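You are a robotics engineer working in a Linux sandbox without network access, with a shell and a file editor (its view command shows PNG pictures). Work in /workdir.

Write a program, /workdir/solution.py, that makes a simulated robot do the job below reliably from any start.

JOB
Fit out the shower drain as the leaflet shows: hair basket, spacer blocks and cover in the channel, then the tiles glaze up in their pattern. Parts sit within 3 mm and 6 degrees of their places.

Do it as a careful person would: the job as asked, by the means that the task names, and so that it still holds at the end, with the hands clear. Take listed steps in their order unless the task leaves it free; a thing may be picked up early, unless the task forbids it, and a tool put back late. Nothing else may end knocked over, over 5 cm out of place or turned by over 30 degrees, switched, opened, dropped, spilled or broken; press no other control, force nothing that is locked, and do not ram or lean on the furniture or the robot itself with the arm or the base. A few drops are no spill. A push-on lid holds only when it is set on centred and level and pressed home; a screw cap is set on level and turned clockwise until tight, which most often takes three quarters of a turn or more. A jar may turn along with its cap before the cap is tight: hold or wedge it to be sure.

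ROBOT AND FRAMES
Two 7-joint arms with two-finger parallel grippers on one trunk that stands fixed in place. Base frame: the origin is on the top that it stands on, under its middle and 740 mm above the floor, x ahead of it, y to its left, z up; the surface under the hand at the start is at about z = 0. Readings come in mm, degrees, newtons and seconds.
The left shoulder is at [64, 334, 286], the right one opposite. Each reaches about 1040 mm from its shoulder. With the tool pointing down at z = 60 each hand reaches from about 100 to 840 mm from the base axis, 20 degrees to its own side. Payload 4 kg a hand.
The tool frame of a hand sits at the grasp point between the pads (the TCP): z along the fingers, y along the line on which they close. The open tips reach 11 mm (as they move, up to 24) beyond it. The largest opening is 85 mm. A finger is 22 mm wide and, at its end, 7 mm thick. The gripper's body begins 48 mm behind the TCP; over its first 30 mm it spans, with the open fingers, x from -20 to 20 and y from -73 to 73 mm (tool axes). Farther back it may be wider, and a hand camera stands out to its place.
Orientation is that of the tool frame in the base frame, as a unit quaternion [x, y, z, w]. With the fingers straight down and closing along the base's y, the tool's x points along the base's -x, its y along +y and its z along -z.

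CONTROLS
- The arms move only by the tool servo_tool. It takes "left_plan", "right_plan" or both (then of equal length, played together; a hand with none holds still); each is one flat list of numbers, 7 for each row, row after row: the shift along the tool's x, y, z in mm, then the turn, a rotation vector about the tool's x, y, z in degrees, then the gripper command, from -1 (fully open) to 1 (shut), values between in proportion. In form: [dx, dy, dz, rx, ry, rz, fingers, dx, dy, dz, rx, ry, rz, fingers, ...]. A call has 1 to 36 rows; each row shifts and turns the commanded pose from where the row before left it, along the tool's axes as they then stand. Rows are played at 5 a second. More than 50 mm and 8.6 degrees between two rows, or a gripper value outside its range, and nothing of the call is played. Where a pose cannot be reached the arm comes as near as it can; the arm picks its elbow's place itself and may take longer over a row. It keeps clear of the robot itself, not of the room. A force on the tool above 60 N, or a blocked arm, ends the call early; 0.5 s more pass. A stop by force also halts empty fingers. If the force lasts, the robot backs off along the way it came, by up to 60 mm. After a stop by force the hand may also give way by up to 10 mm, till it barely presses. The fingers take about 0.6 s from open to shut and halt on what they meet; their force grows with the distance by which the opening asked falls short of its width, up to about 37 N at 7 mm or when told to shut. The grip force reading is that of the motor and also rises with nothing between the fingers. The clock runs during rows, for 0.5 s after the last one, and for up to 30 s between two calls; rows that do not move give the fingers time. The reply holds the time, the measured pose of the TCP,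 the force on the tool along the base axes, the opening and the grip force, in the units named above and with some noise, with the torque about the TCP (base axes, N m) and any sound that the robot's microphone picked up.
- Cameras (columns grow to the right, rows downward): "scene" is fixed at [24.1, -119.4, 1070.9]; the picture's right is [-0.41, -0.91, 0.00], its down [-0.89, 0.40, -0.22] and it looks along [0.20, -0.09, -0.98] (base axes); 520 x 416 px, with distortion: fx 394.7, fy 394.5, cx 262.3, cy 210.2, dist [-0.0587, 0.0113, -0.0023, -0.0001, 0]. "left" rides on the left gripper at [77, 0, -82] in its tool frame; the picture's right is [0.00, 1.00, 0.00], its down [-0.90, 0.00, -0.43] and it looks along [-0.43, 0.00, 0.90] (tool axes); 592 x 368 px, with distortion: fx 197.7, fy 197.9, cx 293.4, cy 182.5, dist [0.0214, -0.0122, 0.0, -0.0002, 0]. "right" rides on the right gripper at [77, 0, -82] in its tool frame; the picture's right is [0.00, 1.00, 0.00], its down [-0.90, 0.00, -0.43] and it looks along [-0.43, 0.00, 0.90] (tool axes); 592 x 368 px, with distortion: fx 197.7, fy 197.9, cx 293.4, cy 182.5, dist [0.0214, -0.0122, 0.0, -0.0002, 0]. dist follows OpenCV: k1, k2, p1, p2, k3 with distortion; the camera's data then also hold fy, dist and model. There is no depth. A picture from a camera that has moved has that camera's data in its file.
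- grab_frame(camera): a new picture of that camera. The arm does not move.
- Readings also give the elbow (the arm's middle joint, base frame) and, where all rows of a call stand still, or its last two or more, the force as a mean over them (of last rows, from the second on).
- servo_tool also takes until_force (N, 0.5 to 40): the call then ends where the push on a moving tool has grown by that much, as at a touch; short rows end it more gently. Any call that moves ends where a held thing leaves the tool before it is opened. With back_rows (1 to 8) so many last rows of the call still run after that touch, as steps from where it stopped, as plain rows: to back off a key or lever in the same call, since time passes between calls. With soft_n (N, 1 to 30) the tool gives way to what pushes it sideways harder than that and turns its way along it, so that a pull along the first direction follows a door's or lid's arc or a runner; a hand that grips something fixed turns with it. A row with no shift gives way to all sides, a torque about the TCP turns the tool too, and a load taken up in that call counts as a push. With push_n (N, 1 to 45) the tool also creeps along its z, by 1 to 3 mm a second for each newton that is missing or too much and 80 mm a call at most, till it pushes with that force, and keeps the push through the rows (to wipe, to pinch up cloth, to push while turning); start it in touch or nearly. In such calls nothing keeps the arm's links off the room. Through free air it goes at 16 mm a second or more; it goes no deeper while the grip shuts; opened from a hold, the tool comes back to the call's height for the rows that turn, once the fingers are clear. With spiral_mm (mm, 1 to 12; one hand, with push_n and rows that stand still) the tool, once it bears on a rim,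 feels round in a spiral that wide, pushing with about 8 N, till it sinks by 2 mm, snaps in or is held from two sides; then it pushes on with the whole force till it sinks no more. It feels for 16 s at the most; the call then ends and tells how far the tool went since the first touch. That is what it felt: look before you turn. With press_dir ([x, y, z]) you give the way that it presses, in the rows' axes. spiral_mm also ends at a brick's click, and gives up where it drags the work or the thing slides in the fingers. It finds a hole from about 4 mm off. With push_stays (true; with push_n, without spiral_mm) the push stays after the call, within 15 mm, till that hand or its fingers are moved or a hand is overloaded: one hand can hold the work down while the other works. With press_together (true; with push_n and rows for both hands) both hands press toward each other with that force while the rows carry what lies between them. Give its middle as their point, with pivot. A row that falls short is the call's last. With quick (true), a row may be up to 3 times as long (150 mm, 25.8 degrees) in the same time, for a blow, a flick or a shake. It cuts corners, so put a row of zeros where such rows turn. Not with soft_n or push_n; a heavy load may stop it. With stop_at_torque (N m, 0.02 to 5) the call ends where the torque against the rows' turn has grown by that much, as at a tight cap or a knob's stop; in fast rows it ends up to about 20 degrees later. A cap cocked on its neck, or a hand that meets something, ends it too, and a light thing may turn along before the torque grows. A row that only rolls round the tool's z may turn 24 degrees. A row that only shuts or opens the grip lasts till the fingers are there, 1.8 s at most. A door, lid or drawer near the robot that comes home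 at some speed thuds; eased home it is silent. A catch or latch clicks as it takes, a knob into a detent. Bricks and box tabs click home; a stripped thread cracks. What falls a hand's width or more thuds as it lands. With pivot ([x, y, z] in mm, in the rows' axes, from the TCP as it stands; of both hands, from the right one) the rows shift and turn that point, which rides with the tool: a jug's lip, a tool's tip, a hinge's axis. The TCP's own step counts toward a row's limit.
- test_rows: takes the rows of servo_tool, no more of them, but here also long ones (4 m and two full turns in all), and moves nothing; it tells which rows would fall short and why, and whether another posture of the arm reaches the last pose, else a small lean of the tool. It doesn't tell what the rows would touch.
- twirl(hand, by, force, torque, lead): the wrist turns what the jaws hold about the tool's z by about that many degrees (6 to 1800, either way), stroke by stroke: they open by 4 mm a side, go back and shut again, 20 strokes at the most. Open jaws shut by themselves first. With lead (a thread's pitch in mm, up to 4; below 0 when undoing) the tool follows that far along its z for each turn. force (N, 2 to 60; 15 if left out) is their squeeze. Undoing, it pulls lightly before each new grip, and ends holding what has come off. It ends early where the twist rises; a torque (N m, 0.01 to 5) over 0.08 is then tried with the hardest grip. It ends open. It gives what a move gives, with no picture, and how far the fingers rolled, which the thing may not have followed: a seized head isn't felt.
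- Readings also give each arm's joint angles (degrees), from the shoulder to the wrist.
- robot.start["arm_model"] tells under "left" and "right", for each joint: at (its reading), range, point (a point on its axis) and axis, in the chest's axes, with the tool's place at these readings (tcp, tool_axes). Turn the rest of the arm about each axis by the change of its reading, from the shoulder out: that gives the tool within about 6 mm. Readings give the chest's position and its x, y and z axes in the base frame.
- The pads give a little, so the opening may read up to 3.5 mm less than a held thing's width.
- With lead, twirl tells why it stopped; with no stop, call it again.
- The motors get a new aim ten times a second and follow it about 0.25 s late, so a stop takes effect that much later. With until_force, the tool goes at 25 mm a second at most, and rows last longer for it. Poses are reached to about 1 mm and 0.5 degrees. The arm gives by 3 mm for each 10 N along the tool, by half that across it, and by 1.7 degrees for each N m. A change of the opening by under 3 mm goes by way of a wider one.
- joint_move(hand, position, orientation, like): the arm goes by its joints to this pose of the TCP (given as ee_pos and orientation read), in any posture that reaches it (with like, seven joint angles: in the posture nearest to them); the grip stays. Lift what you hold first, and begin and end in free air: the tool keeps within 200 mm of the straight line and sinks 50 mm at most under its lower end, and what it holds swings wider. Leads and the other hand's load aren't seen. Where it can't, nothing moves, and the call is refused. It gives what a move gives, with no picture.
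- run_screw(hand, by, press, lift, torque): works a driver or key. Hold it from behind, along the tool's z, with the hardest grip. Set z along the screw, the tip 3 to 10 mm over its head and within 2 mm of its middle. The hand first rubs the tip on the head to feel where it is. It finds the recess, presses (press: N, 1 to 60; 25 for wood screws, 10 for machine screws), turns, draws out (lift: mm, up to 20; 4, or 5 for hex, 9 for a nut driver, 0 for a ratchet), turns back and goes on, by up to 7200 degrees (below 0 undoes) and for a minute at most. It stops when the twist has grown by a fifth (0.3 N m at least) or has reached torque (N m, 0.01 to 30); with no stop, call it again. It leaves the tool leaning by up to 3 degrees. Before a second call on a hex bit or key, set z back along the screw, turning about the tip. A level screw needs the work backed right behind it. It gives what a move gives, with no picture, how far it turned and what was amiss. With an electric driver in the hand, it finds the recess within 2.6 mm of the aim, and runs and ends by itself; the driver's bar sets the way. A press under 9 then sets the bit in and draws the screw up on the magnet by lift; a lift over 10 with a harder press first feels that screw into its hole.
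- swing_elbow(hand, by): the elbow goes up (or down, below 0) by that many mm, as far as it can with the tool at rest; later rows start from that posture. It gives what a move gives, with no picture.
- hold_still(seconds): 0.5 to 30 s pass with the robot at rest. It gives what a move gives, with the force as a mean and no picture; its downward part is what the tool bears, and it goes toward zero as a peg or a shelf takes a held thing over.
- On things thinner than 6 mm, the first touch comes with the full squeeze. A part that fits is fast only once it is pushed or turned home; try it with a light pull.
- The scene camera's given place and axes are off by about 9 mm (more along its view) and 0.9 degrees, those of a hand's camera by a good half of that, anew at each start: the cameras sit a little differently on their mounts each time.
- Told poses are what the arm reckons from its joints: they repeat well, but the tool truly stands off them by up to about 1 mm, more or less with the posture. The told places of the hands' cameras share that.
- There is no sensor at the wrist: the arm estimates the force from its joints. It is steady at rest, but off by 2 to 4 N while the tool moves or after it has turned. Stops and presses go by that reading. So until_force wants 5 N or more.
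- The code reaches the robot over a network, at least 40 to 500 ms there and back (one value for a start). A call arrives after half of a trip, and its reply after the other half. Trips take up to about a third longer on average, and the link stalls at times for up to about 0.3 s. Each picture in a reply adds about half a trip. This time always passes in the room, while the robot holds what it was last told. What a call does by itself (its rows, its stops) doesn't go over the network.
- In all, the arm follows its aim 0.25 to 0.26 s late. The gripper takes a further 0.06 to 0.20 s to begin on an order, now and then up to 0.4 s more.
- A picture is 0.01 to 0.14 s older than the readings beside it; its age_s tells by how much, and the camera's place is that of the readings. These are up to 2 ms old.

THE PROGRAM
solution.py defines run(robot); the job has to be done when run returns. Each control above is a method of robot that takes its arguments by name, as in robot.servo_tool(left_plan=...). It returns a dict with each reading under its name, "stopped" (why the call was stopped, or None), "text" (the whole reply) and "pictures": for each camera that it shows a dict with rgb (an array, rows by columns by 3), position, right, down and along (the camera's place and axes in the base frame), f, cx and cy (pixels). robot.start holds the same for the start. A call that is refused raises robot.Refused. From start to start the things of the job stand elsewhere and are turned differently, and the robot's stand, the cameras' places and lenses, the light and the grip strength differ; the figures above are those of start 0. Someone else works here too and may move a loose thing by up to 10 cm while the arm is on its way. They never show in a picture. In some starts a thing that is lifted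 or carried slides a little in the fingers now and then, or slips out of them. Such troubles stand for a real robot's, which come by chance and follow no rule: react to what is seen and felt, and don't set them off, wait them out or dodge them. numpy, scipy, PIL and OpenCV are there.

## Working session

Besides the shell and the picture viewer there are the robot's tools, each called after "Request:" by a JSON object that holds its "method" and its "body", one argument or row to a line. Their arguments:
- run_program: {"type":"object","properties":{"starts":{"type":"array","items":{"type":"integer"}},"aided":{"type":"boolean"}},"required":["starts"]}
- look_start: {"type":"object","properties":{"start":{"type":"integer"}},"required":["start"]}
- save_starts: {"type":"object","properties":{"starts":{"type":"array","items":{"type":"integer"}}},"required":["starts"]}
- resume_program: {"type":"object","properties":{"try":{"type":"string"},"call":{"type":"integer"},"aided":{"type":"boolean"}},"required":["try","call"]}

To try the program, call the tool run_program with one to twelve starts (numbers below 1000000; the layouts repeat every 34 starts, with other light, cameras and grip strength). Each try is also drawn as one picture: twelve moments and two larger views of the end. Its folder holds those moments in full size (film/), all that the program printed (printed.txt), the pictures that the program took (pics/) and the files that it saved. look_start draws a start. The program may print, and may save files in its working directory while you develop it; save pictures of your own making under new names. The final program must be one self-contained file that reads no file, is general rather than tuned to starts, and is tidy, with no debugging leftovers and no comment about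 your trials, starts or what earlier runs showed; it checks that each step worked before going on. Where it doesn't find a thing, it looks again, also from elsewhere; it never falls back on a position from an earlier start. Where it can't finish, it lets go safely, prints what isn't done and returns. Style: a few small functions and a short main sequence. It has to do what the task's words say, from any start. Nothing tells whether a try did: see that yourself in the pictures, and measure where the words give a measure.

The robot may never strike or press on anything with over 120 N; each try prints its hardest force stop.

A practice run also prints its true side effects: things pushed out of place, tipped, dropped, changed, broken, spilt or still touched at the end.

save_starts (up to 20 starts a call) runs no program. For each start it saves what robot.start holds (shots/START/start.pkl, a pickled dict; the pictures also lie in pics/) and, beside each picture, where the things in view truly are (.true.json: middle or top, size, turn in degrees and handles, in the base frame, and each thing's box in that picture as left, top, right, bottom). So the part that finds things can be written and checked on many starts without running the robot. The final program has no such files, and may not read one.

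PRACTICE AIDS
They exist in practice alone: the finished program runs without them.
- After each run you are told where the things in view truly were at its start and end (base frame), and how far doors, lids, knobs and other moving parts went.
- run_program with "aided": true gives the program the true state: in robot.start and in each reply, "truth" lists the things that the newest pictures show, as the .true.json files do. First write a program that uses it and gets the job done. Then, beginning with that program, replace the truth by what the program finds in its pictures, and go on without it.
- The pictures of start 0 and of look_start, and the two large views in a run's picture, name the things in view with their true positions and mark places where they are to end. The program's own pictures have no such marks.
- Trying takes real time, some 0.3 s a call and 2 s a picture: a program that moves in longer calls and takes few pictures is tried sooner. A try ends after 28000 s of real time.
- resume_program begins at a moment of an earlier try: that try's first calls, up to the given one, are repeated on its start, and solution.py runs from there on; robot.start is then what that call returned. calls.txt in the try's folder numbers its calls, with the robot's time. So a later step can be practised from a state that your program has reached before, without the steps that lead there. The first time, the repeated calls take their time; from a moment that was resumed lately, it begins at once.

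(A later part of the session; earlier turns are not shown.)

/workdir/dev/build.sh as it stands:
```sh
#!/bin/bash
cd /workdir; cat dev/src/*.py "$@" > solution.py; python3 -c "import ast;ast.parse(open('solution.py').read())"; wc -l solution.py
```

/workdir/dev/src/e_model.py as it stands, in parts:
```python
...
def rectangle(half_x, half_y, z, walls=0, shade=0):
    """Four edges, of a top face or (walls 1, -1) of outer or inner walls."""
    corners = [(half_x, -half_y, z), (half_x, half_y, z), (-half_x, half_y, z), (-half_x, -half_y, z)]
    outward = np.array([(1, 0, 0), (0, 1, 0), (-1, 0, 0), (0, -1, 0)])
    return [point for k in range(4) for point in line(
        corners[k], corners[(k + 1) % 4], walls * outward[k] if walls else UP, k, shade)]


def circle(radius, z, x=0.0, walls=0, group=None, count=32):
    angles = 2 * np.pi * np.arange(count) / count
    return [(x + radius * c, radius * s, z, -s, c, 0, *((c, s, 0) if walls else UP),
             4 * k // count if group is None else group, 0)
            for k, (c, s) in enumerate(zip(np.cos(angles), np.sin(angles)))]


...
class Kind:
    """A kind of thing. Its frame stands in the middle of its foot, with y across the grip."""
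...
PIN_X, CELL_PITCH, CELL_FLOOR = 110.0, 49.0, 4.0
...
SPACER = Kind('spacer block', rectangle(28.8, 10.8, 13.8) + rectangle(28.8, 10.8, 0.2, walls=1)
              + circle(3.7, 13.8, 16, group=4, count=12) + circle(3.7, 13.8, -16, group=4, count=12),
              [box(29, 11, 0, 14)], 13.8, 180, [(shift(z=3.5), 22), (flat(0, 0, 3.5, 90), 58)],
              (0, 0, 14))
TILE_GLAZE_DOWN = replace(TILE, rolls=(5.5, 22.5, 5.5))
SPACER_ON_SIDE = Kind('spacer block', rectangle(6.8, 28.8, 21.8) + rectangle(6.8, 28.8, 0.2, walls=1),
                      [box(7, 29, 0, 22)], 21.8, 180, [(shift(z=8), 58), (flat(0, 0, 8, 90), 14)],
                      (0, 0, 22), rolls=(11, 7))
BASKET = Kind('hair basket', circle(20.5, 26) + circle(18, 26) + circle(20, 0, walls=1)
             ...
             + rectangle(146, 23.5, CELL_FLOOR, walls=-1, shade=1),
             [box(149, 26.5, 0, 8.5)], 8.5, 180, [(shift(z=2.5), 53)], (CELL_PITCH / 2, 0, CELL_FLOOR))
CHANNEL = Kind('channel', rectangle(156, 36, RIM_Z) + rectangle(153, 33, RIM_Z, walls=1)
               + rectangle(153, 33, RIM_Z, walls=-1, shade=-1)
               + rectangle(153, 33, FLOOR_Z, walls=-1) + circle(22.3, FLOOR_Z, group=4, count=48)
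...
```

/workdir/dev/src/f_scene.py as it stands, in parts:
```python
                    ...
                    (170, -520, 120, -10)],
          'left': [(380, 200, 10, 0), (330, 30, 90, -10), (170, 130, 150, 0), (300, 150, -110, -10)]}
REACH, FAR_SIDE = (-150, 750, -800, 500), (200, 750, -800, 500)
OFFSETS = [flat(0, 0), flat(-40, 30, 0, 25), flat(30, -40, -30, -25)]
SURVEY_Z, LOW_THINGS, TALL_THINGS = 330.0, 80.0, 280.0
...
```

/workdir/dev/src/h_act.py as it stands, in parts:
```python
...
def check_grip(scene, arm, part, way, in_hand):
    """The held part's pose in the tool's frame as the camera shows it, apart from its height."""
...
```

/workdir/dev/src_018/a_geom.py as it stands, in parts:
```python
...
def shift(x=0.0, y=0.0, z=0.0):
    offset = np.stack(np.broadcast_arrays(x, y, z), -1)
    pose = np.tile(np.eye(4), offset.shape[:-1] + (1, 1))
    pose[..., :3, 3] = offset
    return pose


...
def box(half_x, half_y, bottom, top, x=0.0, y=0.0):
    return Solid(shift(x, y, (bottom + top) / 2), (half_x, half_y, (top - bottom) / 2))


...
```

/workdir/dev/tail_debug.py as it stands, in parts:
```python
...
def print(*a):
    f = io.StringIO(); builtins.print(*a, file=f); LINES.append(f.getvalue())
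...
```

```bash
cd /workdir; cat dev/src/h_act.py; cat dev/tail_debug.py
```

```text
# ---------------------------------------------------------------- looking closely

@dataclass
class Step:
    """A part, the thing that it goes on, and its pose on that."""
    part: Thing
    base: Thing
    seat: np.ndarray
    tolerance: float = 4.5      # a part in a hole, on pins or in a cell cannot be far off
    felt: bool = False          # whether the part was felt to go right down

    def __post_init__(self):
        self.kind = self.part.kind

    @property
    def target(self):
        return self.base.pose @ self.seat

    @property
    def done(self):
        error = inv(self.target) @ self.part.pose
        swing = 120 * abs(error[1, 0]) if self.part.kind is COVER else 0
        return self.felt and np.linalg.norm(error[:3, 3]) + swing < self.tolerance


def recognise(scene, thing, views, spread):
    """Correct a thing's pose by a narrow or a wide fit; tell whether the pictures bear it out."""
    kind, screens = thing.shape, scene.solids(thing)
    poses = [fit(kind, thing.pose, views, widen * spread, screens) for widen in (1, 2.5)]
    beliefs = [belief(kind, pose, views, screens, groups=1) for pose in poses]
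    best = np.argmax(np.multiply(beliefs, [match(kind, pose, views, screens) for pose in poses]))
    if beliefs[best] > POSSIBLE:
        thing.pose = poses[best]
    return beliefs[best] > POSSIBLE


def look_round(scene, centre, sides, distances, hands=tuple(SIDE)):
    """Pictures of a place from several sides."""
    yaw, tilt, distance = np.reshape(np.meshgrid(np.arange(0, 360, 30), (0, -20, 20), distances),
                                     (3, -1))
    tools = shift(*centre) @ pointing_down(yaw, tilt) @ shift(-30, 0, -distance)
    solids = scene.tall() + [box(2000, 2000, -100, LOW_THINGS + 10)]
    costs = np.array([awkwardness(scene, hand, tools[None], WIDE_OPEN, solids) for hand in hands])
    costs += abs(tilt) / 20 + distance / 200
    views = []
    for _ in range(sides):
        hand, k = np.unravel_index(costs.argmin(), costs.shape)
        arm = scene.arms[hands[hand]]
        if costs.min() < np.inf and scene.park(scene.arms[other(arm.hand)]):
            arm.fingers(WIDE_OPEN)
            if scene.move(arm, tools[k]):
                views.append(scene.look(arm))
        alike = np.cos(np.radians(yaw - yaw[k]))
        costs += 2 * alike + 100 * (alike > 0.4)
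        costs[hand] -= 1
    return views


def gauge(scene, thing, hand):
    """Measure the channel or cover at both ends; the hands' reckonings differ a little."""
    views = []
    for side in (1, -1):
        places = apply(thing.pose, [(side * x, 0, thing.kind.level) for x in (120, 80, 40, 0)])
        looks = (look_round(scene, place, 2, (80, 130), [hand]) for place in places)
        views += next(filter(None, looks), [])
    if not recognise(scene, thing, views, thing.kind.spread(1.5)):
        raise Trouble(f'the {thing.name} is not where it was')
    thing.gauged[hand] = thing.pose
    return views


def could_be(scene, thing, part):
    colours = (part.colour, BARE) if thing.kind is TILE else (part.colour,)
    return thing.colour in colours and stands_free(scene, thing)


def sightings(scene, step, views, area):
    """What the views show that may be a lost part: on the table, astray or in its seat."""
    twins = [solid for twin in scene.every(step.kind, step.part.colour) for solid in twin.solids]
    for view in views:
        view.uncover(scene.tall() + twins)
    corners = scene.every(CHANNEL)[0].points[:, :2]
    on_channel = np.c_[corners.min(0) - 30, corners.max(0) + 30].ravel()
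    found, things = [rated(scene, step.kind, step.target, views, step.kind.spread(1.5))], []
    for kind in (SPACER, SPACER_ON_SIDE) if step.kind is SPACER else (step.kind,):
        found += candidates(scene, kind, views, area, kind.spread(2))
        for place, z in [(area, 6)] + [(on_channel, z) for z in (46, 55, 65, 75)]:
            found += candidates(scene, kind, views, place, kind.spread(3, 4, 3), z, most=5)
    for sure, thing in sorted(found, key=lambda entry: -entry[0]):
        new = all(apart(thing.pose, each.pose) > 15 for each in things if each.kind is thing.kind)
        if sure > POSSIBLE and new and could_be(scene, thing, step.part):
            things.append(thing)
    return things


def confirm(scene, part, sighting, views):
    """Look closely whether a sighting is the part; if so, note just how it lies."""
    kind, screens = sighting.kind, scene.solids()
    close = look_round(scene, apply(sighting.pose, [(0, 0, kind.level)])[0], 3, (90, 140))
    views = close + views[:3]
    free = fit(kind, sighting.pose, views, kind.spread(2, 4, 6), screens)
    pose = fit(kind, flat(*free[:2, 3], 0, yaw_of(free)), views, kind.spread(1.5), screens)
    free = fit(kind, free, views, kind.spread(1, 2, 2), screens)
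    if match(kind, pose, views, screens) < 0.97 * match(kind, free, views, screens):
        pose = free
    thing = Thing(kind, pose, colour_of(kind, pose, views, screens))
    sure = min(belief(kind, pose, views, screens), belief(kind, pose, close, screens, groups=1))
    if sure > SURE and could_be(scene, thing, part):
        part.pose, part.kind = pose, TILE_GLAZE_DOWN if thing.colour == BARE else kind
        return True
    return False


def searches(scene, part):
    """Pictures and the area to search in them: round the last known place, then everywhere."""
    views = look_round(scene, (*part.pose[:2, 3], 30), 3, (170, 250))
    yield views, area_round(part.pose, 230)
    for offset in OFFSETS[:2]:
        yield views + overview(scene, offset), REACH


def find_again(scene, step):
    """Find a part that was moved, slipped out or did not go where it should."""
    part = step.part
    part.gauged.clear()
    scene.things.remove(part)
    found = any(confirm(scene, part, sighting, views) for views, area in searches(scene, part)
                for sighting in sightings(scene, step, views, area)[:3])
    scene.things.append(part)
    if not found:
        raise Trouble(f'the {part.name} is nowhere to be seen')


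# ---------------------------------------------------------------- handling the parts

NUDGES = [(0, 0), (1.2, 0), (-1.2, 0), (0, 1.2), (0, -1.2),
          (1.3, 1.3), (-1.3, -1.3), (1.3, -1.3), (-1.3, 1.3), (2.4, 0), (-2.4, 0)]
# The depth of each part's seat, and how far short of its floor the hand may stop.
ENTRY = {BASKET: (34, 7), SPACER: (10, 4), COVER: (2, 7), TILE: (4.4, 2.15)}
SLIDE = 1.8         # the least slide in the fingers that the camera tells


def holding(arm, way):
    return way.width - 5 < arm.opening < way.width + 4


def meets(arm, goal, pace):
    """Go down to a pose; tell whether something is in the way, as felt twice running."""
    opening = arm.opening
    for _ in range(5):
        if arm.steer(goal, pace, until_force=5):
            return False
        if arm.opening < opening - 3 or not arm.slide(shift(z=-2.5) @ arm.tool, 1.3, until_force=5):
            break
    return True


def withdraw(arm, way):
    """Lift the hand clear of all that lies about."""
    tips = arm.tool @ shift(z=tip_reach(arm.opening))
    arm.slide(way.lift(max(HOVER_Z + 6 - tips[2, 3], 1)) @ arm.tool, 15)


def approach(scene, arm, part, way):
    """Come down to just over a part, and look at it twice on the way."""
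    part.pose = way.start
    arm.fingers(way.width and way.width + PLAY)
    scene.travel(arm, way.lift(headroom(part.pose)) @ part.pose @ way.hold)
    for height in (22, 9):
        view = scene.look(arm)
        hidden = any(solid.hides(view.camera[:3, 3], part.points).mean() > 0.3 for solid in POST)
        if not (hidden or recognise(scene, part, [view], part.kind.close_spread(1.5))):
            raise Trouble(f'the {part.name} is not where it was')
        if not arm.steer(way.lift(height) @ part.pose @ way.hold, 5, until_force=10):
            raise Trouble(f'the way down to the {part.name} is blocked')


def drag(scene, arm, step, way):
    """Press on a part with the shut fingers and slide it along the table."""
    part, stroke = step.part, way.goal @ inv(way.start)
    approach(scene, arm, part, way)
    arm.steer(way.lift(-3) @ part.pose @ way.hold, 2, until_force=5)
    arm.slide(stroke @ arm.tool, 4, push_n=7, press_dir=(-arm.tool[2, :3]).tolist())
    part.pose = stroke @ part.pose
    withdraw(arm, way)
    if not recognise(scene, part, [scene.look(arm)], part.kind.spread(4)):
        raise Trouble(f'the {part.name} did not follow the fingers')


def close_on(arm, part, way):
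    arm.fingers(way.width - 10)
    if not holding(arm, way):
        arm.fingers(way.width + PLAY)
        raise Trouble(f'the {part.name} is not in the fingers')


def take_hold(scene, arm, part, way):
    """Grip a part where it lies; gives its pose in the tool's frame."""
    approach(scene, arm, part, way)
    grip = part.pose @ way.hold
    if not arm.steer(grip, 3, until_force=7):
        if arm.tool[2, 3] > grip[2, 3] + 4:
            raise Trouble(f'the fingers do not get round the {part.name}')
        arm.slide(shift(z=1) @ arm.tool)
    close_on(arm, part, way)
    return inv(way.hold) @ from_steps(way.slack * to_steps(way.hold @ inv(arm.tool) @ part.pose))


def check_grip(scene, arm, part, way, in_hand):
    """The held part's pose in the tool's frame as the camera shows it, apart from its height."""
    views, spread = [scene.look(arm)], part.kind.close_spread(0.5) * way.slack
    seen = fit(part.shape, part.pose, views, spread + (0, 0, SLIDE, 0, 0, 0))
    if seen[2, 3] > part.pose[2, 3] - SLIDE:
        seen = fit(part.shape, part.pose, views, spread)
    return inv(arm.tool) @ shift(z=part.pose[2, 3] - seen[2, 3]) @ seen


def hover(scene, arm, part, way, in_hand, goal):
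    """Lift a held part and carry it to over a pose; tell whether it came there."""
    arm.slide(shift(z=headroom(arm.tool @ in_hand)) @ arm.tool, 12)
    arrived = holding(arm, way) and scene.move(
        arm, shift(z=headroom(goal)) @ goal @ inv(in_hand), replace(part, pose=arm.tool @ in_hand))
    part.pose = arm.tool @ in_hand
    return arrived and holding(arm, way)


def lower(arm, pose, entry):
    """Lower the tool gently to a pose; tell how far above it the tool was held up."""
    for height, pace in ((entry + 10, 4), (entry + 1.5, 2), (-6, 1.3)):
        if meets(arm, shift(z=height) @ pose, pace):
            break
    return arm.tool[2, 3] - pose[2, 3]


def feel_home(arm, step, way, goal, in_hand):
    """Lower a held part at places round its goal till it goes in; tell whether it did.

    It is in when it comes low enough or, should it have slid in the fingers, when it comes much
    lower at one place than at another.
    """
    (entry, short), heights = ENTRY[step.part.kind] if way.final else (6, 8), {}
    for nudge in NUDGES:
        if heights and np.ptp(list(heights.values())) > entry / 2:
            nudge = min(heights, key=heights.get)
        heights[nudge] = held_up = lower(arm, goal @ shift(*nudge) @ inv(in_hand), entry)
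        if not holding(arm, way):
            break
        if held_up < max(short, max(heights.values()) - entry / 2):
            return True
        if step.base.kind is COVER:
            step.base.gauged.clear()    # a tile that bears on it may push it along
        arm.slide(shift(z=max(entry + 10 - held_up, 4)) @ arm.tool, 4)
    return False


def put_down(scene, arm, step, way, in_hand):
    """Bring a held part over its goal and feel it down into place; tell whether that worked."""
    part, base = step.part, step.base
    seat = inv(base.pose) @ way.goal
    base.pose = base.gauged.get(arm.hand, base.pose)
    goal = base.pose @ seat
    if not hover(scene, arm, part, way, in_hand, goal):
        return False
    in_hand = check_grip(scene, arm, part, way, in_hand)
    seated = feel_home(arm, step, way, goal, in_hand)
    held = arm.tool @ in_hand
    part.pose = flat(*held[:2, 3], goal[2, 3], yaw_of(held))
    return seated


def let_go(arm, way, rise=25):
    """Ease off, open the fingers a little and rise."""
    arm.slide(arm.tool)
    arm.fingers(way.width + 8)
    arm.slide(shift(z=rise) @ arm.tool, 6)


def put_back(scene, arm, part, way, in_hand, origin):
    """Set a held part down where it was taken from."""
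    hover(scene, arm, part, way, in_hand, origin)
    if holding(arm, way):
        lower(arm, shift(z=origin[2, 3] - part.pose[2, 3]) @ arm.tool, 0)
        let_go(arm, way)


def carry_over(scene, arm, step, way):
    """Take a part to the way's goal; if it will not go there, put it back."""
    part = step.part
    in_hand = take_hold(scene, arm, part, way)
    origin, step.felt = part.pose, False
    part.gauged.clear()
    if not put_down(scene, arm, step, way, in_hand):
        if holding(arm, way):
            put_back(scene, arm, part, way, in_hand, origin)
        raise Trouble(f'the {part.name} did not go into its place')
    let_go(arm, way)
    step.felt = way.final
    if not recognise(scene, part, [scene.look(arm)], part.kind.close_spread(0.7)):
        raise Trouble(f'the {part.name} is not seen where it was put')


def turn_over(scene, arm, step, way):
    """Right a part by quarter turns, taking a new grip between them."""
    part, heights = step.part, step.part.kind.rolls

    def roll(tools):
        if not all(arm.slide(part.pose @ tool, 8, until_force=15) for tool in tools):
            let_go(arm, way, 0)
            raise Trouble(f'the {part.name} did not roll over')

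    take_hold(scene, arm, part, way)
    for k in range(1, len(heights)):
        if k > 1:
            roll(rolling(part.kind, heights[k - 1])[::-1])
            close_on(arm, part, way)
        roll(rolling(part.kind, max(heights) + 10))
        lower(arm, part.pose @ rolling(part.kind, heights[k])[-1], 0)
        let_go(arm, way, 0)
    withdraw(arm, way)
    find_again(scene, step)


# ---------------------------------------------------------------- the job

def leaflet_steps(scene):
    """The steps in the leaflet's order."""
    channel, cover = scene.every(CHANNEL)[0], scene.every(COVER)[0]
    steps = [Step(scene.every(BASKET)[0], channel, shift(z=BASKET_Z))]
    steps += [Step(spacer, channel, flat(side * PIN_X, 0, FLOOR_Z, 90))
              for spacer, side in zip(scene.every(SPACER, 'orange'), (1, -1))]
    steps += [Step(cover, channel, shift(z=COVER_Z), tolerance=1.1)]
    steps += [Step(tile, cover, shift(side * (rank + 0.5) * CELL_PITCH, 0, CELL_FLOOR))
              for rank, colour in enumerate(PATTERN)
              for tile, side in zip(scene.every(TILE, colour), (1, -1))]
    return steps


def advance(scene, step, way):
    """Carry out one planned move of a part."""
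    arm = scene.arms[way.hand]
    try:
        {'drag': drag, 'turn over': turn_over}.get(way.action, carry_over)(scene, arm, step, way)
    finally:
        withdraw(arm, way)
    if way.final and step.part.kind is COVER:
        gauge(scene, step.part, way.hand)
        step.tolerance += 0.3


def fit_in(scene, step):
    """Bring a part to its seat, whatever it takes in grips, drags and fresh looks."""
    doubt = 0
    for _ in range(24):
        if step.done:
            return
        try:
            way = plan(scene, step.part, step.target, doubt)
            ungauged = [thing for thing in (step.base, step.part) if way.final
                        and thing.kind in (CHANNEL, COVER) and way.hand not in thing.gauged]
            for thing in ungauged:
                gauge(scene, thing, way.hand)
            if not ungauged:
                advance(scene, step, way)
        except Trouble:
            doubt += 1
            find_again(scene, step)
    if not step.done:
        raise Trouble(f'the {step.part.name} does not sit in its place')


def inspect(scene, steps):
    """Look over the tiled cover and set right what is amiss."""
    cover, *tiling = [step for step in steps if step.part.kind in (COVER, TILE)]
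    hand = max(cover.base.gauged)
    views = gauge(scene, cover.part, hand)
    cover.base.pose, cover.tolerance = cover.base.gauged[hand], 2.2
    for step in tiling:
        if not recognise(scene, step.part, views, TILE.spread(1)):
            find_again(scene, step)
    for step in [cover] + tiling:
        fit_in(scene, step)


def run(robot):
    scene, steps = Scene(robot), []
    try:
        survey(scene)
        steps = leaflet_steps(scene)
        for step in steps:
            fit_in(scene, step)
            if step.part.kind is TILE:
                step.base.tiled.append(step.seat)
        inspect(scene, steps)
    except Trouble as trouble:
        undone = ', '.join(step.part.name for step in steps if not step.felt) or 'the check'
        print(f'Stopped: {trouble}. Not done: {undone if steps else "the whole job"}.')
    for arm in scene.arms.values():
        scene.park(arm)


# ================================================================ dev hooks
import pickle, time, traceback
np.set_printoptions(precision=2, suppress=True, linewidth=200)
LOG = []; STATE = {}
def P6(T): return '(%.1f %.1f %.1f | %.1f)' % (*T[:3, 3], yaw_of(T))
def T_(): return '%6.1f' % STATE['scene'].shared['t']
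_Scene_init = Scene.__init__
def _init(self, robot): _Scene_init(self, robot); STATE['scene'] = self
Scene.__init__ = _init
_View_init = View.__init__
def _vinit(self, arm, picture, blockers):
    _View_init(self, arm, picture, blockers); sc = STATE['scene']; self.number = len(LOG)
    LOG.append(dict(hand=arm.hand, pic=picture, shared={k: v for k, v in sc.shared.items() if k not in ('pictures', 'truth', 'text')}, mount=arm.mount.copy(),
                    truth=sc.shared.get('truth'), things=[(t.kind.name, t.colour, t.pose.copy()) for t in sc.things], fits=[]))
View.__init__ = _vinit
def note(scene, thing, view, before, ok):
    LOG[view.number]['fits'].append((thing.kind.name, before, thing.pose.copy(), ok, None, [(t.kind.name, t.pose.copy()) for t in scene.things if t is not thing]))
_look = Scene.look
def _slook(self, arm):
    robot = self.robot
    class Spy:
        def grab_frame(_, **k):
            r = robot.grab_frame(**k); self.shared['truth'] = r.get('truth'); return r
    self.robot = Spy()
    try: return _look(self, arm)
    finally: self.robot = robot
Scene.look = _slook
_recognise = recognise
def recognise(scene, thing, views, *a, **k):
    before = thing.pose.copy(); ok = _recognise(scene, thing, views, *a, **k)
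    s = support(thing.kind, thing.pose, views, scene.solids(thing))
    print(T_(), ' v' + ','.join(str(v.number) for v in views), views and views[0].arm.hand[0], thing.name, ok, P6(thing.pose), 'd', to_steps(inv(before) @ thing.pose)[[0, 1, 5]], s, truth(thing.name, thing.pose))
    for v in views: note(scene, thing, v, before, ok)
    return ok
def truth(name, near):
    tr = [t for t in STATE['scene'].shared.get('truth') or [] if name.split()[-1] in t['name'] and 'leaflet' not in t['name']]
    tr = sorted(tr, key=lambda t: np.linalg.norm(np.array(t['centre']) - near[:3, 3]))
    return '' if not tr else 'TRUE %s %s %s' % (tr[0]['centre'], tr[0]['yaw'], 'tilt %s' % tr[0].get('tilt'))
_feel_home = feel_home
def feel_home(arm, step, way, goal, in_hand):
    part = step.part; seen = arm.tool @ in_hand
    LOG[-1]['fits'].append((part.kind.name, part.pose.copy(), seen, True, None, []))
    print(T_(), ' v%d' % (len(LOG) - 1), 'held', part.name, P6(seen), 'dx', (inv(part.pose) @ seen)[:3, 3], truth(part.name, seen))
    STATE.update(step=step, goal=goal, held=in_hand, n=0)
    try: return _feel_home(arm, step, way, goal, in_hand)
    finally: STATE['step'] = None
_lower = lower
def lower(arm, pose, entry):
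    up = _lower(arm, pose, entry)
    if STATE.get('step'):
        STATE['n'] += 1
        print(T_(), 'TRY', STATE['n'], arm.hand[0], STATE['step'].part.name, 'up %.1f' % up, 'gauge', to_steps(inv(STATE['goal']) @ arm.tool @ STATE['held'])[[0, 1, 5]])
    return up
_call = Arm.call
def _acall(self, control, aim, **arguments):
    ok = _call(self, control, aim, **arguments); sh = self.shared
    if 'position' not in arguments or not ok:
        print(T_(), '   ', self.hand[0], 'ok ' if ok else 'NO ', self.tool[:3, 3], 'miss', self.tool[:3, 3] - aim[:3, 3], 'op %.1f' % self.opening, 'F', self.reading('wrist_force'), (sh['stopped'] or '')[:90], 'G' if 'until_force' in arguments else '')
    return ok
Arm.call = _acall
_plan = plan
def plan(scene, part, target, doubt):
    c = _plan(scene, part, target, doubt)
    print(T_(), 'PLAN', part.name, P6(part.pose), '->', P6(c.goal), c.hand, 'tilt %.0f lean %.0f cost %.1f' % (np.degrees(np.arcsin(-c.hold[2, 0])), np.degrees(np.arccos(min(1,-c.hold[2, 2]))), c.cost), c.width, c.action, 'doubt', doubt)
    return c
_survey = survey
def survey(scene):
    _survey(scene); print(T_(), 'surveyed', len(LOG))
    for t in scene.things: print('found', t.name, P6(t.pose))
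_Trouble_init = Trouble.__init__
def _tinit(self, *a): _Trouble_init(self, *a); print(T_(), 'TROUBLE', *a)
Trouble.__init__ = _tinit
_done = Step.done.fget
def done(self):
    ok = _done(self); e = inv(self.target) @ self.part.pose
    if np.linalg.norm(e[:3, 3]) < 20: print(T_(), 'SEAT', self.part.name, ok, e[:3, 3], 'yaw %.1f tip %.1f' % ((yaw_of(e) + 45) % 90 - 45, np.degrees(np.arccos(min(1, e[2, 2])))))
    return ok
Step.done = property(done)
_find_again = find_again
def find_again(scene, step):
    _find_again(scene, step); part = step.part; print(T_(), 'FOUND', part.name, P6(part.pose), part.pose[2, :3], 'UPTURNED' * bool(part.kind.rolls), truth(part.name, part.pose))
_confirm = confirm
def confirm(scene, part, pose, views):
    ok = _confirm(scene, part, pose, views); print(T_(), ' v%d' % (len(LOG) - 1), 'CONFIRM', part.name, P6(pose.pose), pose.kind.rolls, ok); return ok
_route = route
def route(hand, a, b, *r):
    t = time.process_time(); w = _route(hand, a, b, *r)
    if w is None or len(w) > 3: print(T_(), 'ROUTE', hand, w and len(w), forward(hand, a)[3][:3, 3], forward(hand, b)[3][:3, 3], '%.1fs' % (time.process_time() - t))
    return w
_swing = Arm.swing
def _sw(self, q):
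    ok = _swing(self, q)
    if not ok: print(T_(), 'SWINGFAIL', self.hand, self.joints, q, forward(self.hand, q)[3][:3, 3])
    return ok
Arm.swing = _sw
import builtins, io
LINES = []
def print(*a):
    f = io.StringIO(); builtins.print(*a, file=f); LINES.append(f.getvalue())
_run = run
def run(robot):
    try: _run(robot)
    except Exception: print('CRASH', traceback.format_exc()[-900:])
    finally:
        pickle.dump(LOG, open('full.pkl', 'wb'))
        sc = STATE['scene']
        if sc.every(CHANNEL): print('channel', P6(sc.every(CHANNEL)[0].pose), 'views', len(LOG), 't', T_())
        open('dbg.txt', 'w').write(''.join(LINES))
        builtins.print(''.join(l for l in LINES if any(k in l for k in ('TROUBLE', 'CRASH', 'Stopped', 'views')))[:250])
```

```bash
cd /workdir; awk 'length>100{print FILENAME":"FNR": "length}' dev/src/*.py; cat dev/src/*.py > /tmp/all.py; python3 - <<'E'
import ast,re,collections
src=open('/tmp/all.py').read()
t=ast.parse(src)
names=collections.Counter(re.findall(r'[A-Za-z_][A-Za-z_0-9]*',src))
for n in ast.walk(t):
    if isinstance(n,(ast.FunctionDef,ast.ClassDef)) and names[n.name]<2: print('unused',n.name)
    if isinstance(n,ast.Name) and isinstance(n.ctx,ast.Store) and names[n.id]<2: print('unused var',n.id)
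    if isinstance(n,ast.FunctionDef):
        body=ast.get_source_segment(src,n); c=collections.Counter(re.findall(r'[A-Za-z_][A-Za-z_0-9]*',body))
        for a in n.args.args:
            if c[a.arg]<2 and a.arg!='self': print('unused arg',n.name,a.arg)
        for m in ast.walk(n):
            if isinstance(m,ast.Name) and isinstance(m.ctx,ast.Store) and c[m.id]<2 and m.id!='_': print('unused local',n.name,m.id)
E
for r in 016 017 018 019 020; do for d in runs/${r}_start*; do echo -n "$(basename $d):$(grep -o 'doubt [0-9]*' $d/dbg.txt | awk '{print $2}' | sort -n | tail -1) "; done; echo; done
```

```text
dev/src/e_model.py:21: 102
dev/src/e_model.py:76: 101
dev/src/e_model.py:80: 102
dev/src/e_model.py:92: 103
dev/src/f_scene.py:12: 101
unused arg check_grip in_hand
unused run
016_start102:2 016_start175:4 016_start316:2 016_start403:0 016_start433:0 016_start480:1 016_start50:2 016_start530:1 016_start570:0 016_start611:1 016_start633:0 016_start659:0 
017_start1001:2 017_start102:2 017_start1038:1 017_start1075:1 017_start1112:1 017_start1149:1 017_start1186:2 017_start1223:1 017_start175:1 017_start316:0 017_start50:1 017_start530:2 
018_start213:0 018_start249:0 018_start286:0 018_start403:0 018_start433:0 018_start480:0 018_start570:0 018_start611:1 018_start633:0 018_start659:0 
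019_start2001:14 019_start2004:2 019_start2009: 019_start2013:1 019_start2018:1 019_start2022:0 019_start2027:0 019_start2031:0 
020_start2009:1 020_start2022:1 020_start2027:1 020_start2031:1 020_start2040:1 020_start2045:0 020_start2048:0 020_start2051:3 020_start2054:0 020_start2057:1 020_start2059:2 020_start2064:1 
```

```bash
cd /workdir; cp -r dev/src dev/src_020; python3 - <<'E'
import re
def sub(f,a,b):
    s=open(f).read(); assert s.count(a)==1,(f,a,s.count(a)); open(f,'w').write(s.replace(a,b))
f='dev/src/e_model.py'
sub(f,"""    corners = [(half_x, -half_y, z), (half_x, half_y, z), (-half_x, half_y, z), (-half_x, -half_y, z)]
""","""    corners = [(x * half_x, y * half_y, z) for x, y in ((1, -1), (1, 1), (-1, 1), (-1, -1))]
""")
sub(f,"""              + circle(3.7, 13.8, 16, group=4, count=12) + circle(3.7, 13.8, -16, group=4, count=12),
""","""              + [point for x in (16, -16) for point in circle(3.7, 13.8, x, group=4, count=12)],
""")
sub(f,"""SPACER_ON_SIDE = Kind('spacer block', rectangle(6.8, 28.8, 21.8) + rectangle(6.8, 28.8, 0.2, walls=1),
""","""SPACER_ON_SIDE = Kind('spacer block',
                      rectangle(6.8, 28.8, 21.8) + rectangle(6.8, 28.8, 0.2, walls=1),
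""")
sub(f,"""             [box(149, 26.5, 0, 8.5)], 8.5, 180, [(shift(z=2.5), 53)], (CELL_PITCH / 2, 0, CELL_FLOOR))
""","""             [box(149, 26.5, 0, 8.5)], 8.5, 180, [(shift(z=2.5), 53)],
             (CELL_PITCH / 2, 0, CELL_FLOOR))
""")
f='dev/src/f_scene.py'
sub(f,"""          'left': [(380, 200, 10, 0), (330, 30, 90, -10), (170, 130, 150, 0), (300, 150, -110, -10)]}
""","""          'left': [(380, 200, 10, 0), (330, 30, 90, -10), (170, 130, 150, 0),
                   (300, 150, -110, -10)]}
""")
f='dev/src/h_act.py'
sub(f,"def check_grip(scene, arm, part, way, in_hand):","def check_grip(scene, arm, part, way):")
sub(f,"in_hand = check_grip(scene, arm, part, way, in_hand)","in_hand = check_grip(scene, arm, part, way)")
E
grep -n check_grip dev/*.py | head; awk 'length>100{print FILENAME":"FNR": "length}' dev/src/*.py; grep -c . runs/019_start2001/dbg.txt; grep -E 'PLAN|TROUBLE|FOUND' runs/019_start2001/dbg.txt | cut -c1-170 | head -70
```

```text
dev/solution_011.py:1184:def check_grip(scene, arm, part, way, gripped):
dev/solution_011.py:1209:    in_hand, view = check_grip(scene, arm, part, way, gripped)
dev/solution_011.py:1215:        in_hand, _ = check_grip(scene, arm, part, way, gripped)
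dev/solution_011.py:1349:_check_grip = check_grip
dev/solution_011.py:1350:def check_grip(scene, arm, part, way, gripped):
dev/solution_011.py:1351:    in_hand, view = _check_grip(scene, arm, part, way, gripped); d = to_steps(inv(gripped) @ in_hand)
1113
  72.9 PLAN hair basket (50.1 -87.4 0.0 | -0.1) -> (294.8 -382.3 12.0 | -89.9) left tilt 10 lean 10 cost 2.4 14 seat doubt 0
 151.4 PLAN hair basket (50.1 -87.4 0.0 | -0.1) -> (294.7 -382.7 12.0 | -89.9) left tilt 10 lean 10 cost 2.4 14 seat doubt 0
 212.7 PLAN orange spacer block (156.6 -390.6 0.0 | 67.0) -> (176.6 -425.2 0.0 | 67.0) left tilt -12 lean 24 cost 11.8 0 drag doubt 0
 240.8 PLAN orange spacer block (174.3 -425.6 0.0 | 67.0) -> (250.0 -60.0 0.0 | 45.0) left tilt -17 lean 17 cost 6.4 22 set down doubt 0
 280.6 PLAN orange spacer block (249.4 -60.1 0.0 | 44.9) -> (294.8 -492.7 46.0 | -179.9) right tilt 0 lean 0 cost 1.2 22 seat doubt 0
 327.0 PLAN orange spacer block (249.4 -60.1 0.0 | 44.9) -> (295.0 -492.9 46.0 | 180.0) right tilt 0 lean 0 cost 1.2 22 seat doubt 0
 358.1 TROUBLE the orange spacer block did not go into its place
 442.9 FOUND orange spacer block (290.5 -503.2 46.4 | 71.8) [-0.    0.01  1.  ]  TRUE [291.0, -503.0, 53.0] -18.0 tilt 0
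 442.9 PLAN orange spacer block (290.5 -503.2 46.4 | 71.8) -> (295.0 -492.9 46.0 | 180.0) right tilt 0 lean 0 cost 3.5 22 seat doubt 1
 485.8 PLAN orange spacer block (289.4 -157.8 0.0 | 0.5) -> (295.2 -272.9 46.0 | 180.0) left tilt 0 lean 0 cost 1.4 22 seat doubt 0
 537.5 PLAN cover (449.4 -399.4 0.0 | 87.3) -> (294.7 -382.7 60.0 | 90.1) right tilt 10 lean 10 cost 4.0 53 seat doubt 0
 588.2 PLAN cover (449.6 -400.6 0.0 | 87.2) -> (294.7 -382.7 60.0 | 90.1) right tilt 10 lean 10 cost 4.0 53 seat doubt 0
 675.8 PLAN green tile (400.5 33.0 0.0 | -45.3) -> (295.4 -358.0 64.0 | 89.9) left tilt -10 lean 10 cost 1.8 45 seat doubt 0
 720.5 PLAN green tile (400.5 33.0 0.0 | -45.3) -> (295.1 -357.8 64.0 | 89.9) left tilt -10 lean 10 cost 1.8 45 seat doubt 0
 766.7 PLAN green tile (362.8 -123.6 0.0 | 7.0) -> (295.0 -406.8 64.0 | 89.9) right tilt 0 lean 0 cost 2.1 45 seat doubt 0
 798.7 TROUBLE the green tile did not go into its place
 876.2 FOUND green tile (140.9 -480.5 0.0 | -26.3) [0. 0. 1.] UPTURNED TRUE [141.0, -480.0, 6.0] -26.0 tilt 180
 876.2 PLAN green tile (140.9 -480.5 0.0 | -26.3) -> (340.0 -60.0 0.0 | 135.0) left tilt -24 lean 24 cost 6.9 45 set down doubt 1
 930.1 PLAN green tile (339.7 -60.6 0.0 | 135.1) -> (339.7 -60.6 0.0 | 135.1) right tilt -45 lean 45 cost 1.5 45 turn over doubt 1
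1096.7 FOUND green tile (339.6 -61.0 0.0 | -45.1) [0. 0. 1.]  TRUE [341.0, -62.0, 6.0] 45.0 tilt 0
1097.9 PLAN green tile (339.6 -61.0 0.0 | -45.1) -> (295.0 -406.8 64.0 | -90.1) right tilt 0 lean 0 cost 2.8 45 seat doubt 1
1144.2 PLAN white tile (300.5 41.2 0.0 | 37.3) -> (295.4 -309.0 64.0 | 89.9) left tilt 0 lean 0 cost 1.3 45 seat doubt 0
1176.3 TROUBLE the white tile did not go into its place
1261.7 FOUND white tile (128.7 -303.8 0.0 | -18.8) [0. 0. 1.] UPTURNED TRUE [129.0, -305.0, 6.0] 161.0 tilt 180
1261.7 PLAN white tile (128.7 -303.8 0.0 | -18.8) -> (128.7 -153.8 0.0 | -18.8) right tilt -22 lean 48 cost 17.9 0 drag doubt 1
1301.7 PLAN white tile (129.7 -155.3 0.0 | -20.5) -> (300.0 40.0 0.0 | 135.0) left tilt 0 lean 0 cost 5.1 45 set down doubt 1
1331.6 TROUBLE the fingers do not get round the white tile
1421.9 FOUND white tile (128.8 -154.3 0.0 | -20.7) [0. 0. 1.] UPTURNED TRUE [129.0, -155.0, 6.0] 160.0 tilt 180
1421.9 PLAN white tile (128.8 -154.3 0.0 | -20.7) -> (410.0 -10.0 0.0 | 180.0) left tilt -10 lean 10 cost 6.0 45 set down doubt 2
1446.7 TROUBLE the fingers do not get round the white tile
1537.3 FOUND white tile (129.0 -154.4 0.0 | -20.7) [0. 0. 1.] UPTURNED TRUE [129.0, -155.0, 6.0] 160.0 tilt 180
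1537.3 PLAN white tile (129.0 -154.4 0.0 | -20.7) -> (340.0 -60.0 0.0 | 90.0) left tilt 0 lean 0 cost 5.2 45 set down doubt 3
1554.1 TROUBLE the fingers do not get round the white tile
1645.3 FOUND white tile (128.8 -154.4 0.0 | -20.7) [0. 0. 1.] UPTURNED TRUE [129.0, -155.0, 6.0] 160.0 tilt 180
1645.3 PLAN white tile (128.8 -154.4 0.0 | -20.7) -> (330.0 -40.0 0.0 | 180.0) left tilt 17 lean 17 cost 7.2 45 set down doubt 4
1667.4 TROUBLE the fingers do not get round the white tile
1756.5 FOUND white tile (128.9 -154.5 0.0 | -20.6) [0. 0. 1.] UPTURNED TRUE [129.0, -155.0, 6.0] 160.0 tilt 180
1756.5 PLAN white tile (128.9 -154.5 0.0 | -20.6) -> (300.0 40.0 0.0 | 90.0) left tilt 10 lean 10 cost 5.5 45 set down doubt 5
1773.1 TROUBLE the fingers do not get round the white tile
1863.9 FOUND white tile (128.9 -154.3 0.0 | -20.7) [0. 0. 1.] UPTURNED TRUE [129.0, -155.0, 6.0] 160.0 tilt 180
1863.9 PLAN white tile (128.9 -154.3 0.0 | -20.7) -> (280.0 -70.0 0.0 | 135.0) left tilt 10 lean 10 cost 5.6 45 set down doubt 6
1886.8 TROUBLE the fingers do not get round the white tile
1976.7 FOUND white tile (128.8 -154.3 0.0 | -20.6) [0. 0. 1.] UPTURNED TRUE [129.0, -155.0, 6.0] 160.0 tilt 180
1976.7 PLAN white tile (128.8 -154.3 0.0 | -20.6) -> (330.0 -40.0 0.0 | 135.0) left tilt -10 lean 10 cost 5.6 45 set down doubt 7
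2000.9 TROUBLE the fingers do not get round the white tile
2091.5 FOUND white tile (128.9 -154.3 0.0 | -20.7) [0. 0. 1.] UPTURNED TRUE [129.0, -155.0, 6.0] 160.0 tilt 180
2091.5 PLAN white tile (128.9 -154.3 0.0 | -20.7) -> (300.0 40.0 0.0 | 135.0) left tilt 10 lean 10 cost 6.2 45 set down doubt 8
2108.4 TROUBLE the fingers do not get round the white tile
2199.4 FOUND white tile (128.8 -154.4 0.0 | -20.7) [0. 0. 1.] UPTURNED TRUE [129.0, -155.0, 6.0] 160.0 tilt 180
2199.4 PLAN white tile (128.8 -154.4 0.0 | -20.7) -> (380.0 -50.0 0.0 | 135.0) left tilt 10 lean 10 cost 6.5 45 set down doubt 9
2216.4 TROUBLE the fingers do not get round the white tile
2307.5 FOUND white tile (128.8 -154.3 0.0 | -20.6) [0. 0. 1.] UPTURNED TRUE [129.0, -155.0, 6.0] 160.0 tilt 180
2307.5 PLAN white tile (128.8 -154.3 0.0 | -20.6) -> (300.0 40.0 0.0 | 135.0) left tilt 17 lean 17 cost 6.0 45 set down doubt 10
2330.9 TROUBLE the fingers do not get round the white tile
2420.7 FOUND white tile (128.9 -154.3 0.0 | -20.7) [0. 0. 1.] UPTURNED TRUE [129.0, -155.0, 6.0] 160.0 tilt 180
2420.7 PLAN white tile (128.9 -154.3 0.0 | -20.7) -> (330.0 -40.0 0.0 | 135.0) left tilt -10 lean 10 cost 5.9 45 set down doubt 11
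2445.2 TROUBLE the fingers do not get round the white tile
2536.3 FOUND white tile (128.8 -154.3 0.0 | -20.6) [0. 0. 1.] UPTURNED TRUE [129.0, -155.0, 6.0] 160.0 tilt 180
2536.3 PLAN white tile (128.8 -154.3 0.0 | -20.6) -> (420.0 -180.0 0.0 | 90.0) left tilt 10 lean 10 cost 5.7 45 set down doubt 12
2559.5 TROUBLE the fingers do not get round the white tile
2648.7 FOUND white tile (128.7 -154.5 0.0 | -20.6) [0. 0. 1.] UPTURNED TRUE [129.0, -155.0, 6.0] 160.0 tilt 180
2648.7 PLAN white tile (128.7 -154.5 0.0 | -20.6) -> (300.0 40.0 0.0 | 90.0) left tilt -10 lean 10 cost 6.0 45 set down doubt 13
2665.8 TROUBLE the fingers do not get round the white tile
2757.2 FOUND white tile (128.8 -154.5 0.0 | -20.7) [0. 0. 1.] UPTURNED TRUE [129.0, -155.0, 6.0] 160.0 tilt 180
2757.2 PLAN white tile (128.8 -154.5 0.0 | -20.7) -> (420.0 -180.0 0.0 | 90.0) left tilt 10 lean 10 cost 6.8 45 set down doubt 14
2823.8 PLAN white tile (421.1 -182.8 0.0 | 89.4) -> (421.1 -182.8 0.0 | -90.6) right tilt -45 lean 45 cost 3.6 45 turn over doubt 14
2986.2 FOUND white tile (420.7 -183.7 0.0 | -0.0) [0. 0. 1.]  TRUE [421.0, -184.0, 6.0] 0.0 tilt 0
2987.4 PLAN white tile (420.7 -183.7 0.0 | -0.0) -> (295.1 -308.8 64.0 | -90.1) right tilt 10 lean 10 cost 3.2 45 seat doubt 14
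3068.1 PLAN white tile (200.3 -161.7 0.0 | -39.7) -> (295.3 -456.0 64.0 | -90.1) right tilt 10 lean 10 cost 3.1 45 seat doubt 0
3118.4 PLAN white tile (200.3 -161.7 0.0 | -39.7) -> (295.5 -456.2 64.0 | -89.7) right tilt 10 lean 10 cost 3.1 45 seat doubt 0
```

```bash
cd /workdir; dev/build.sh; cp solution.py dev/solution_021.py; timeout 500 python3 dev/t41.py 1 8 2>&1 | tail -5
```

```text
1513 solution.py
8 [ 295. -383.] H:l10 S:l0 S:r24 C:r10 G:l-10 G:r0 W:l-31 W:r10 B:l0 B:r0 12s
```

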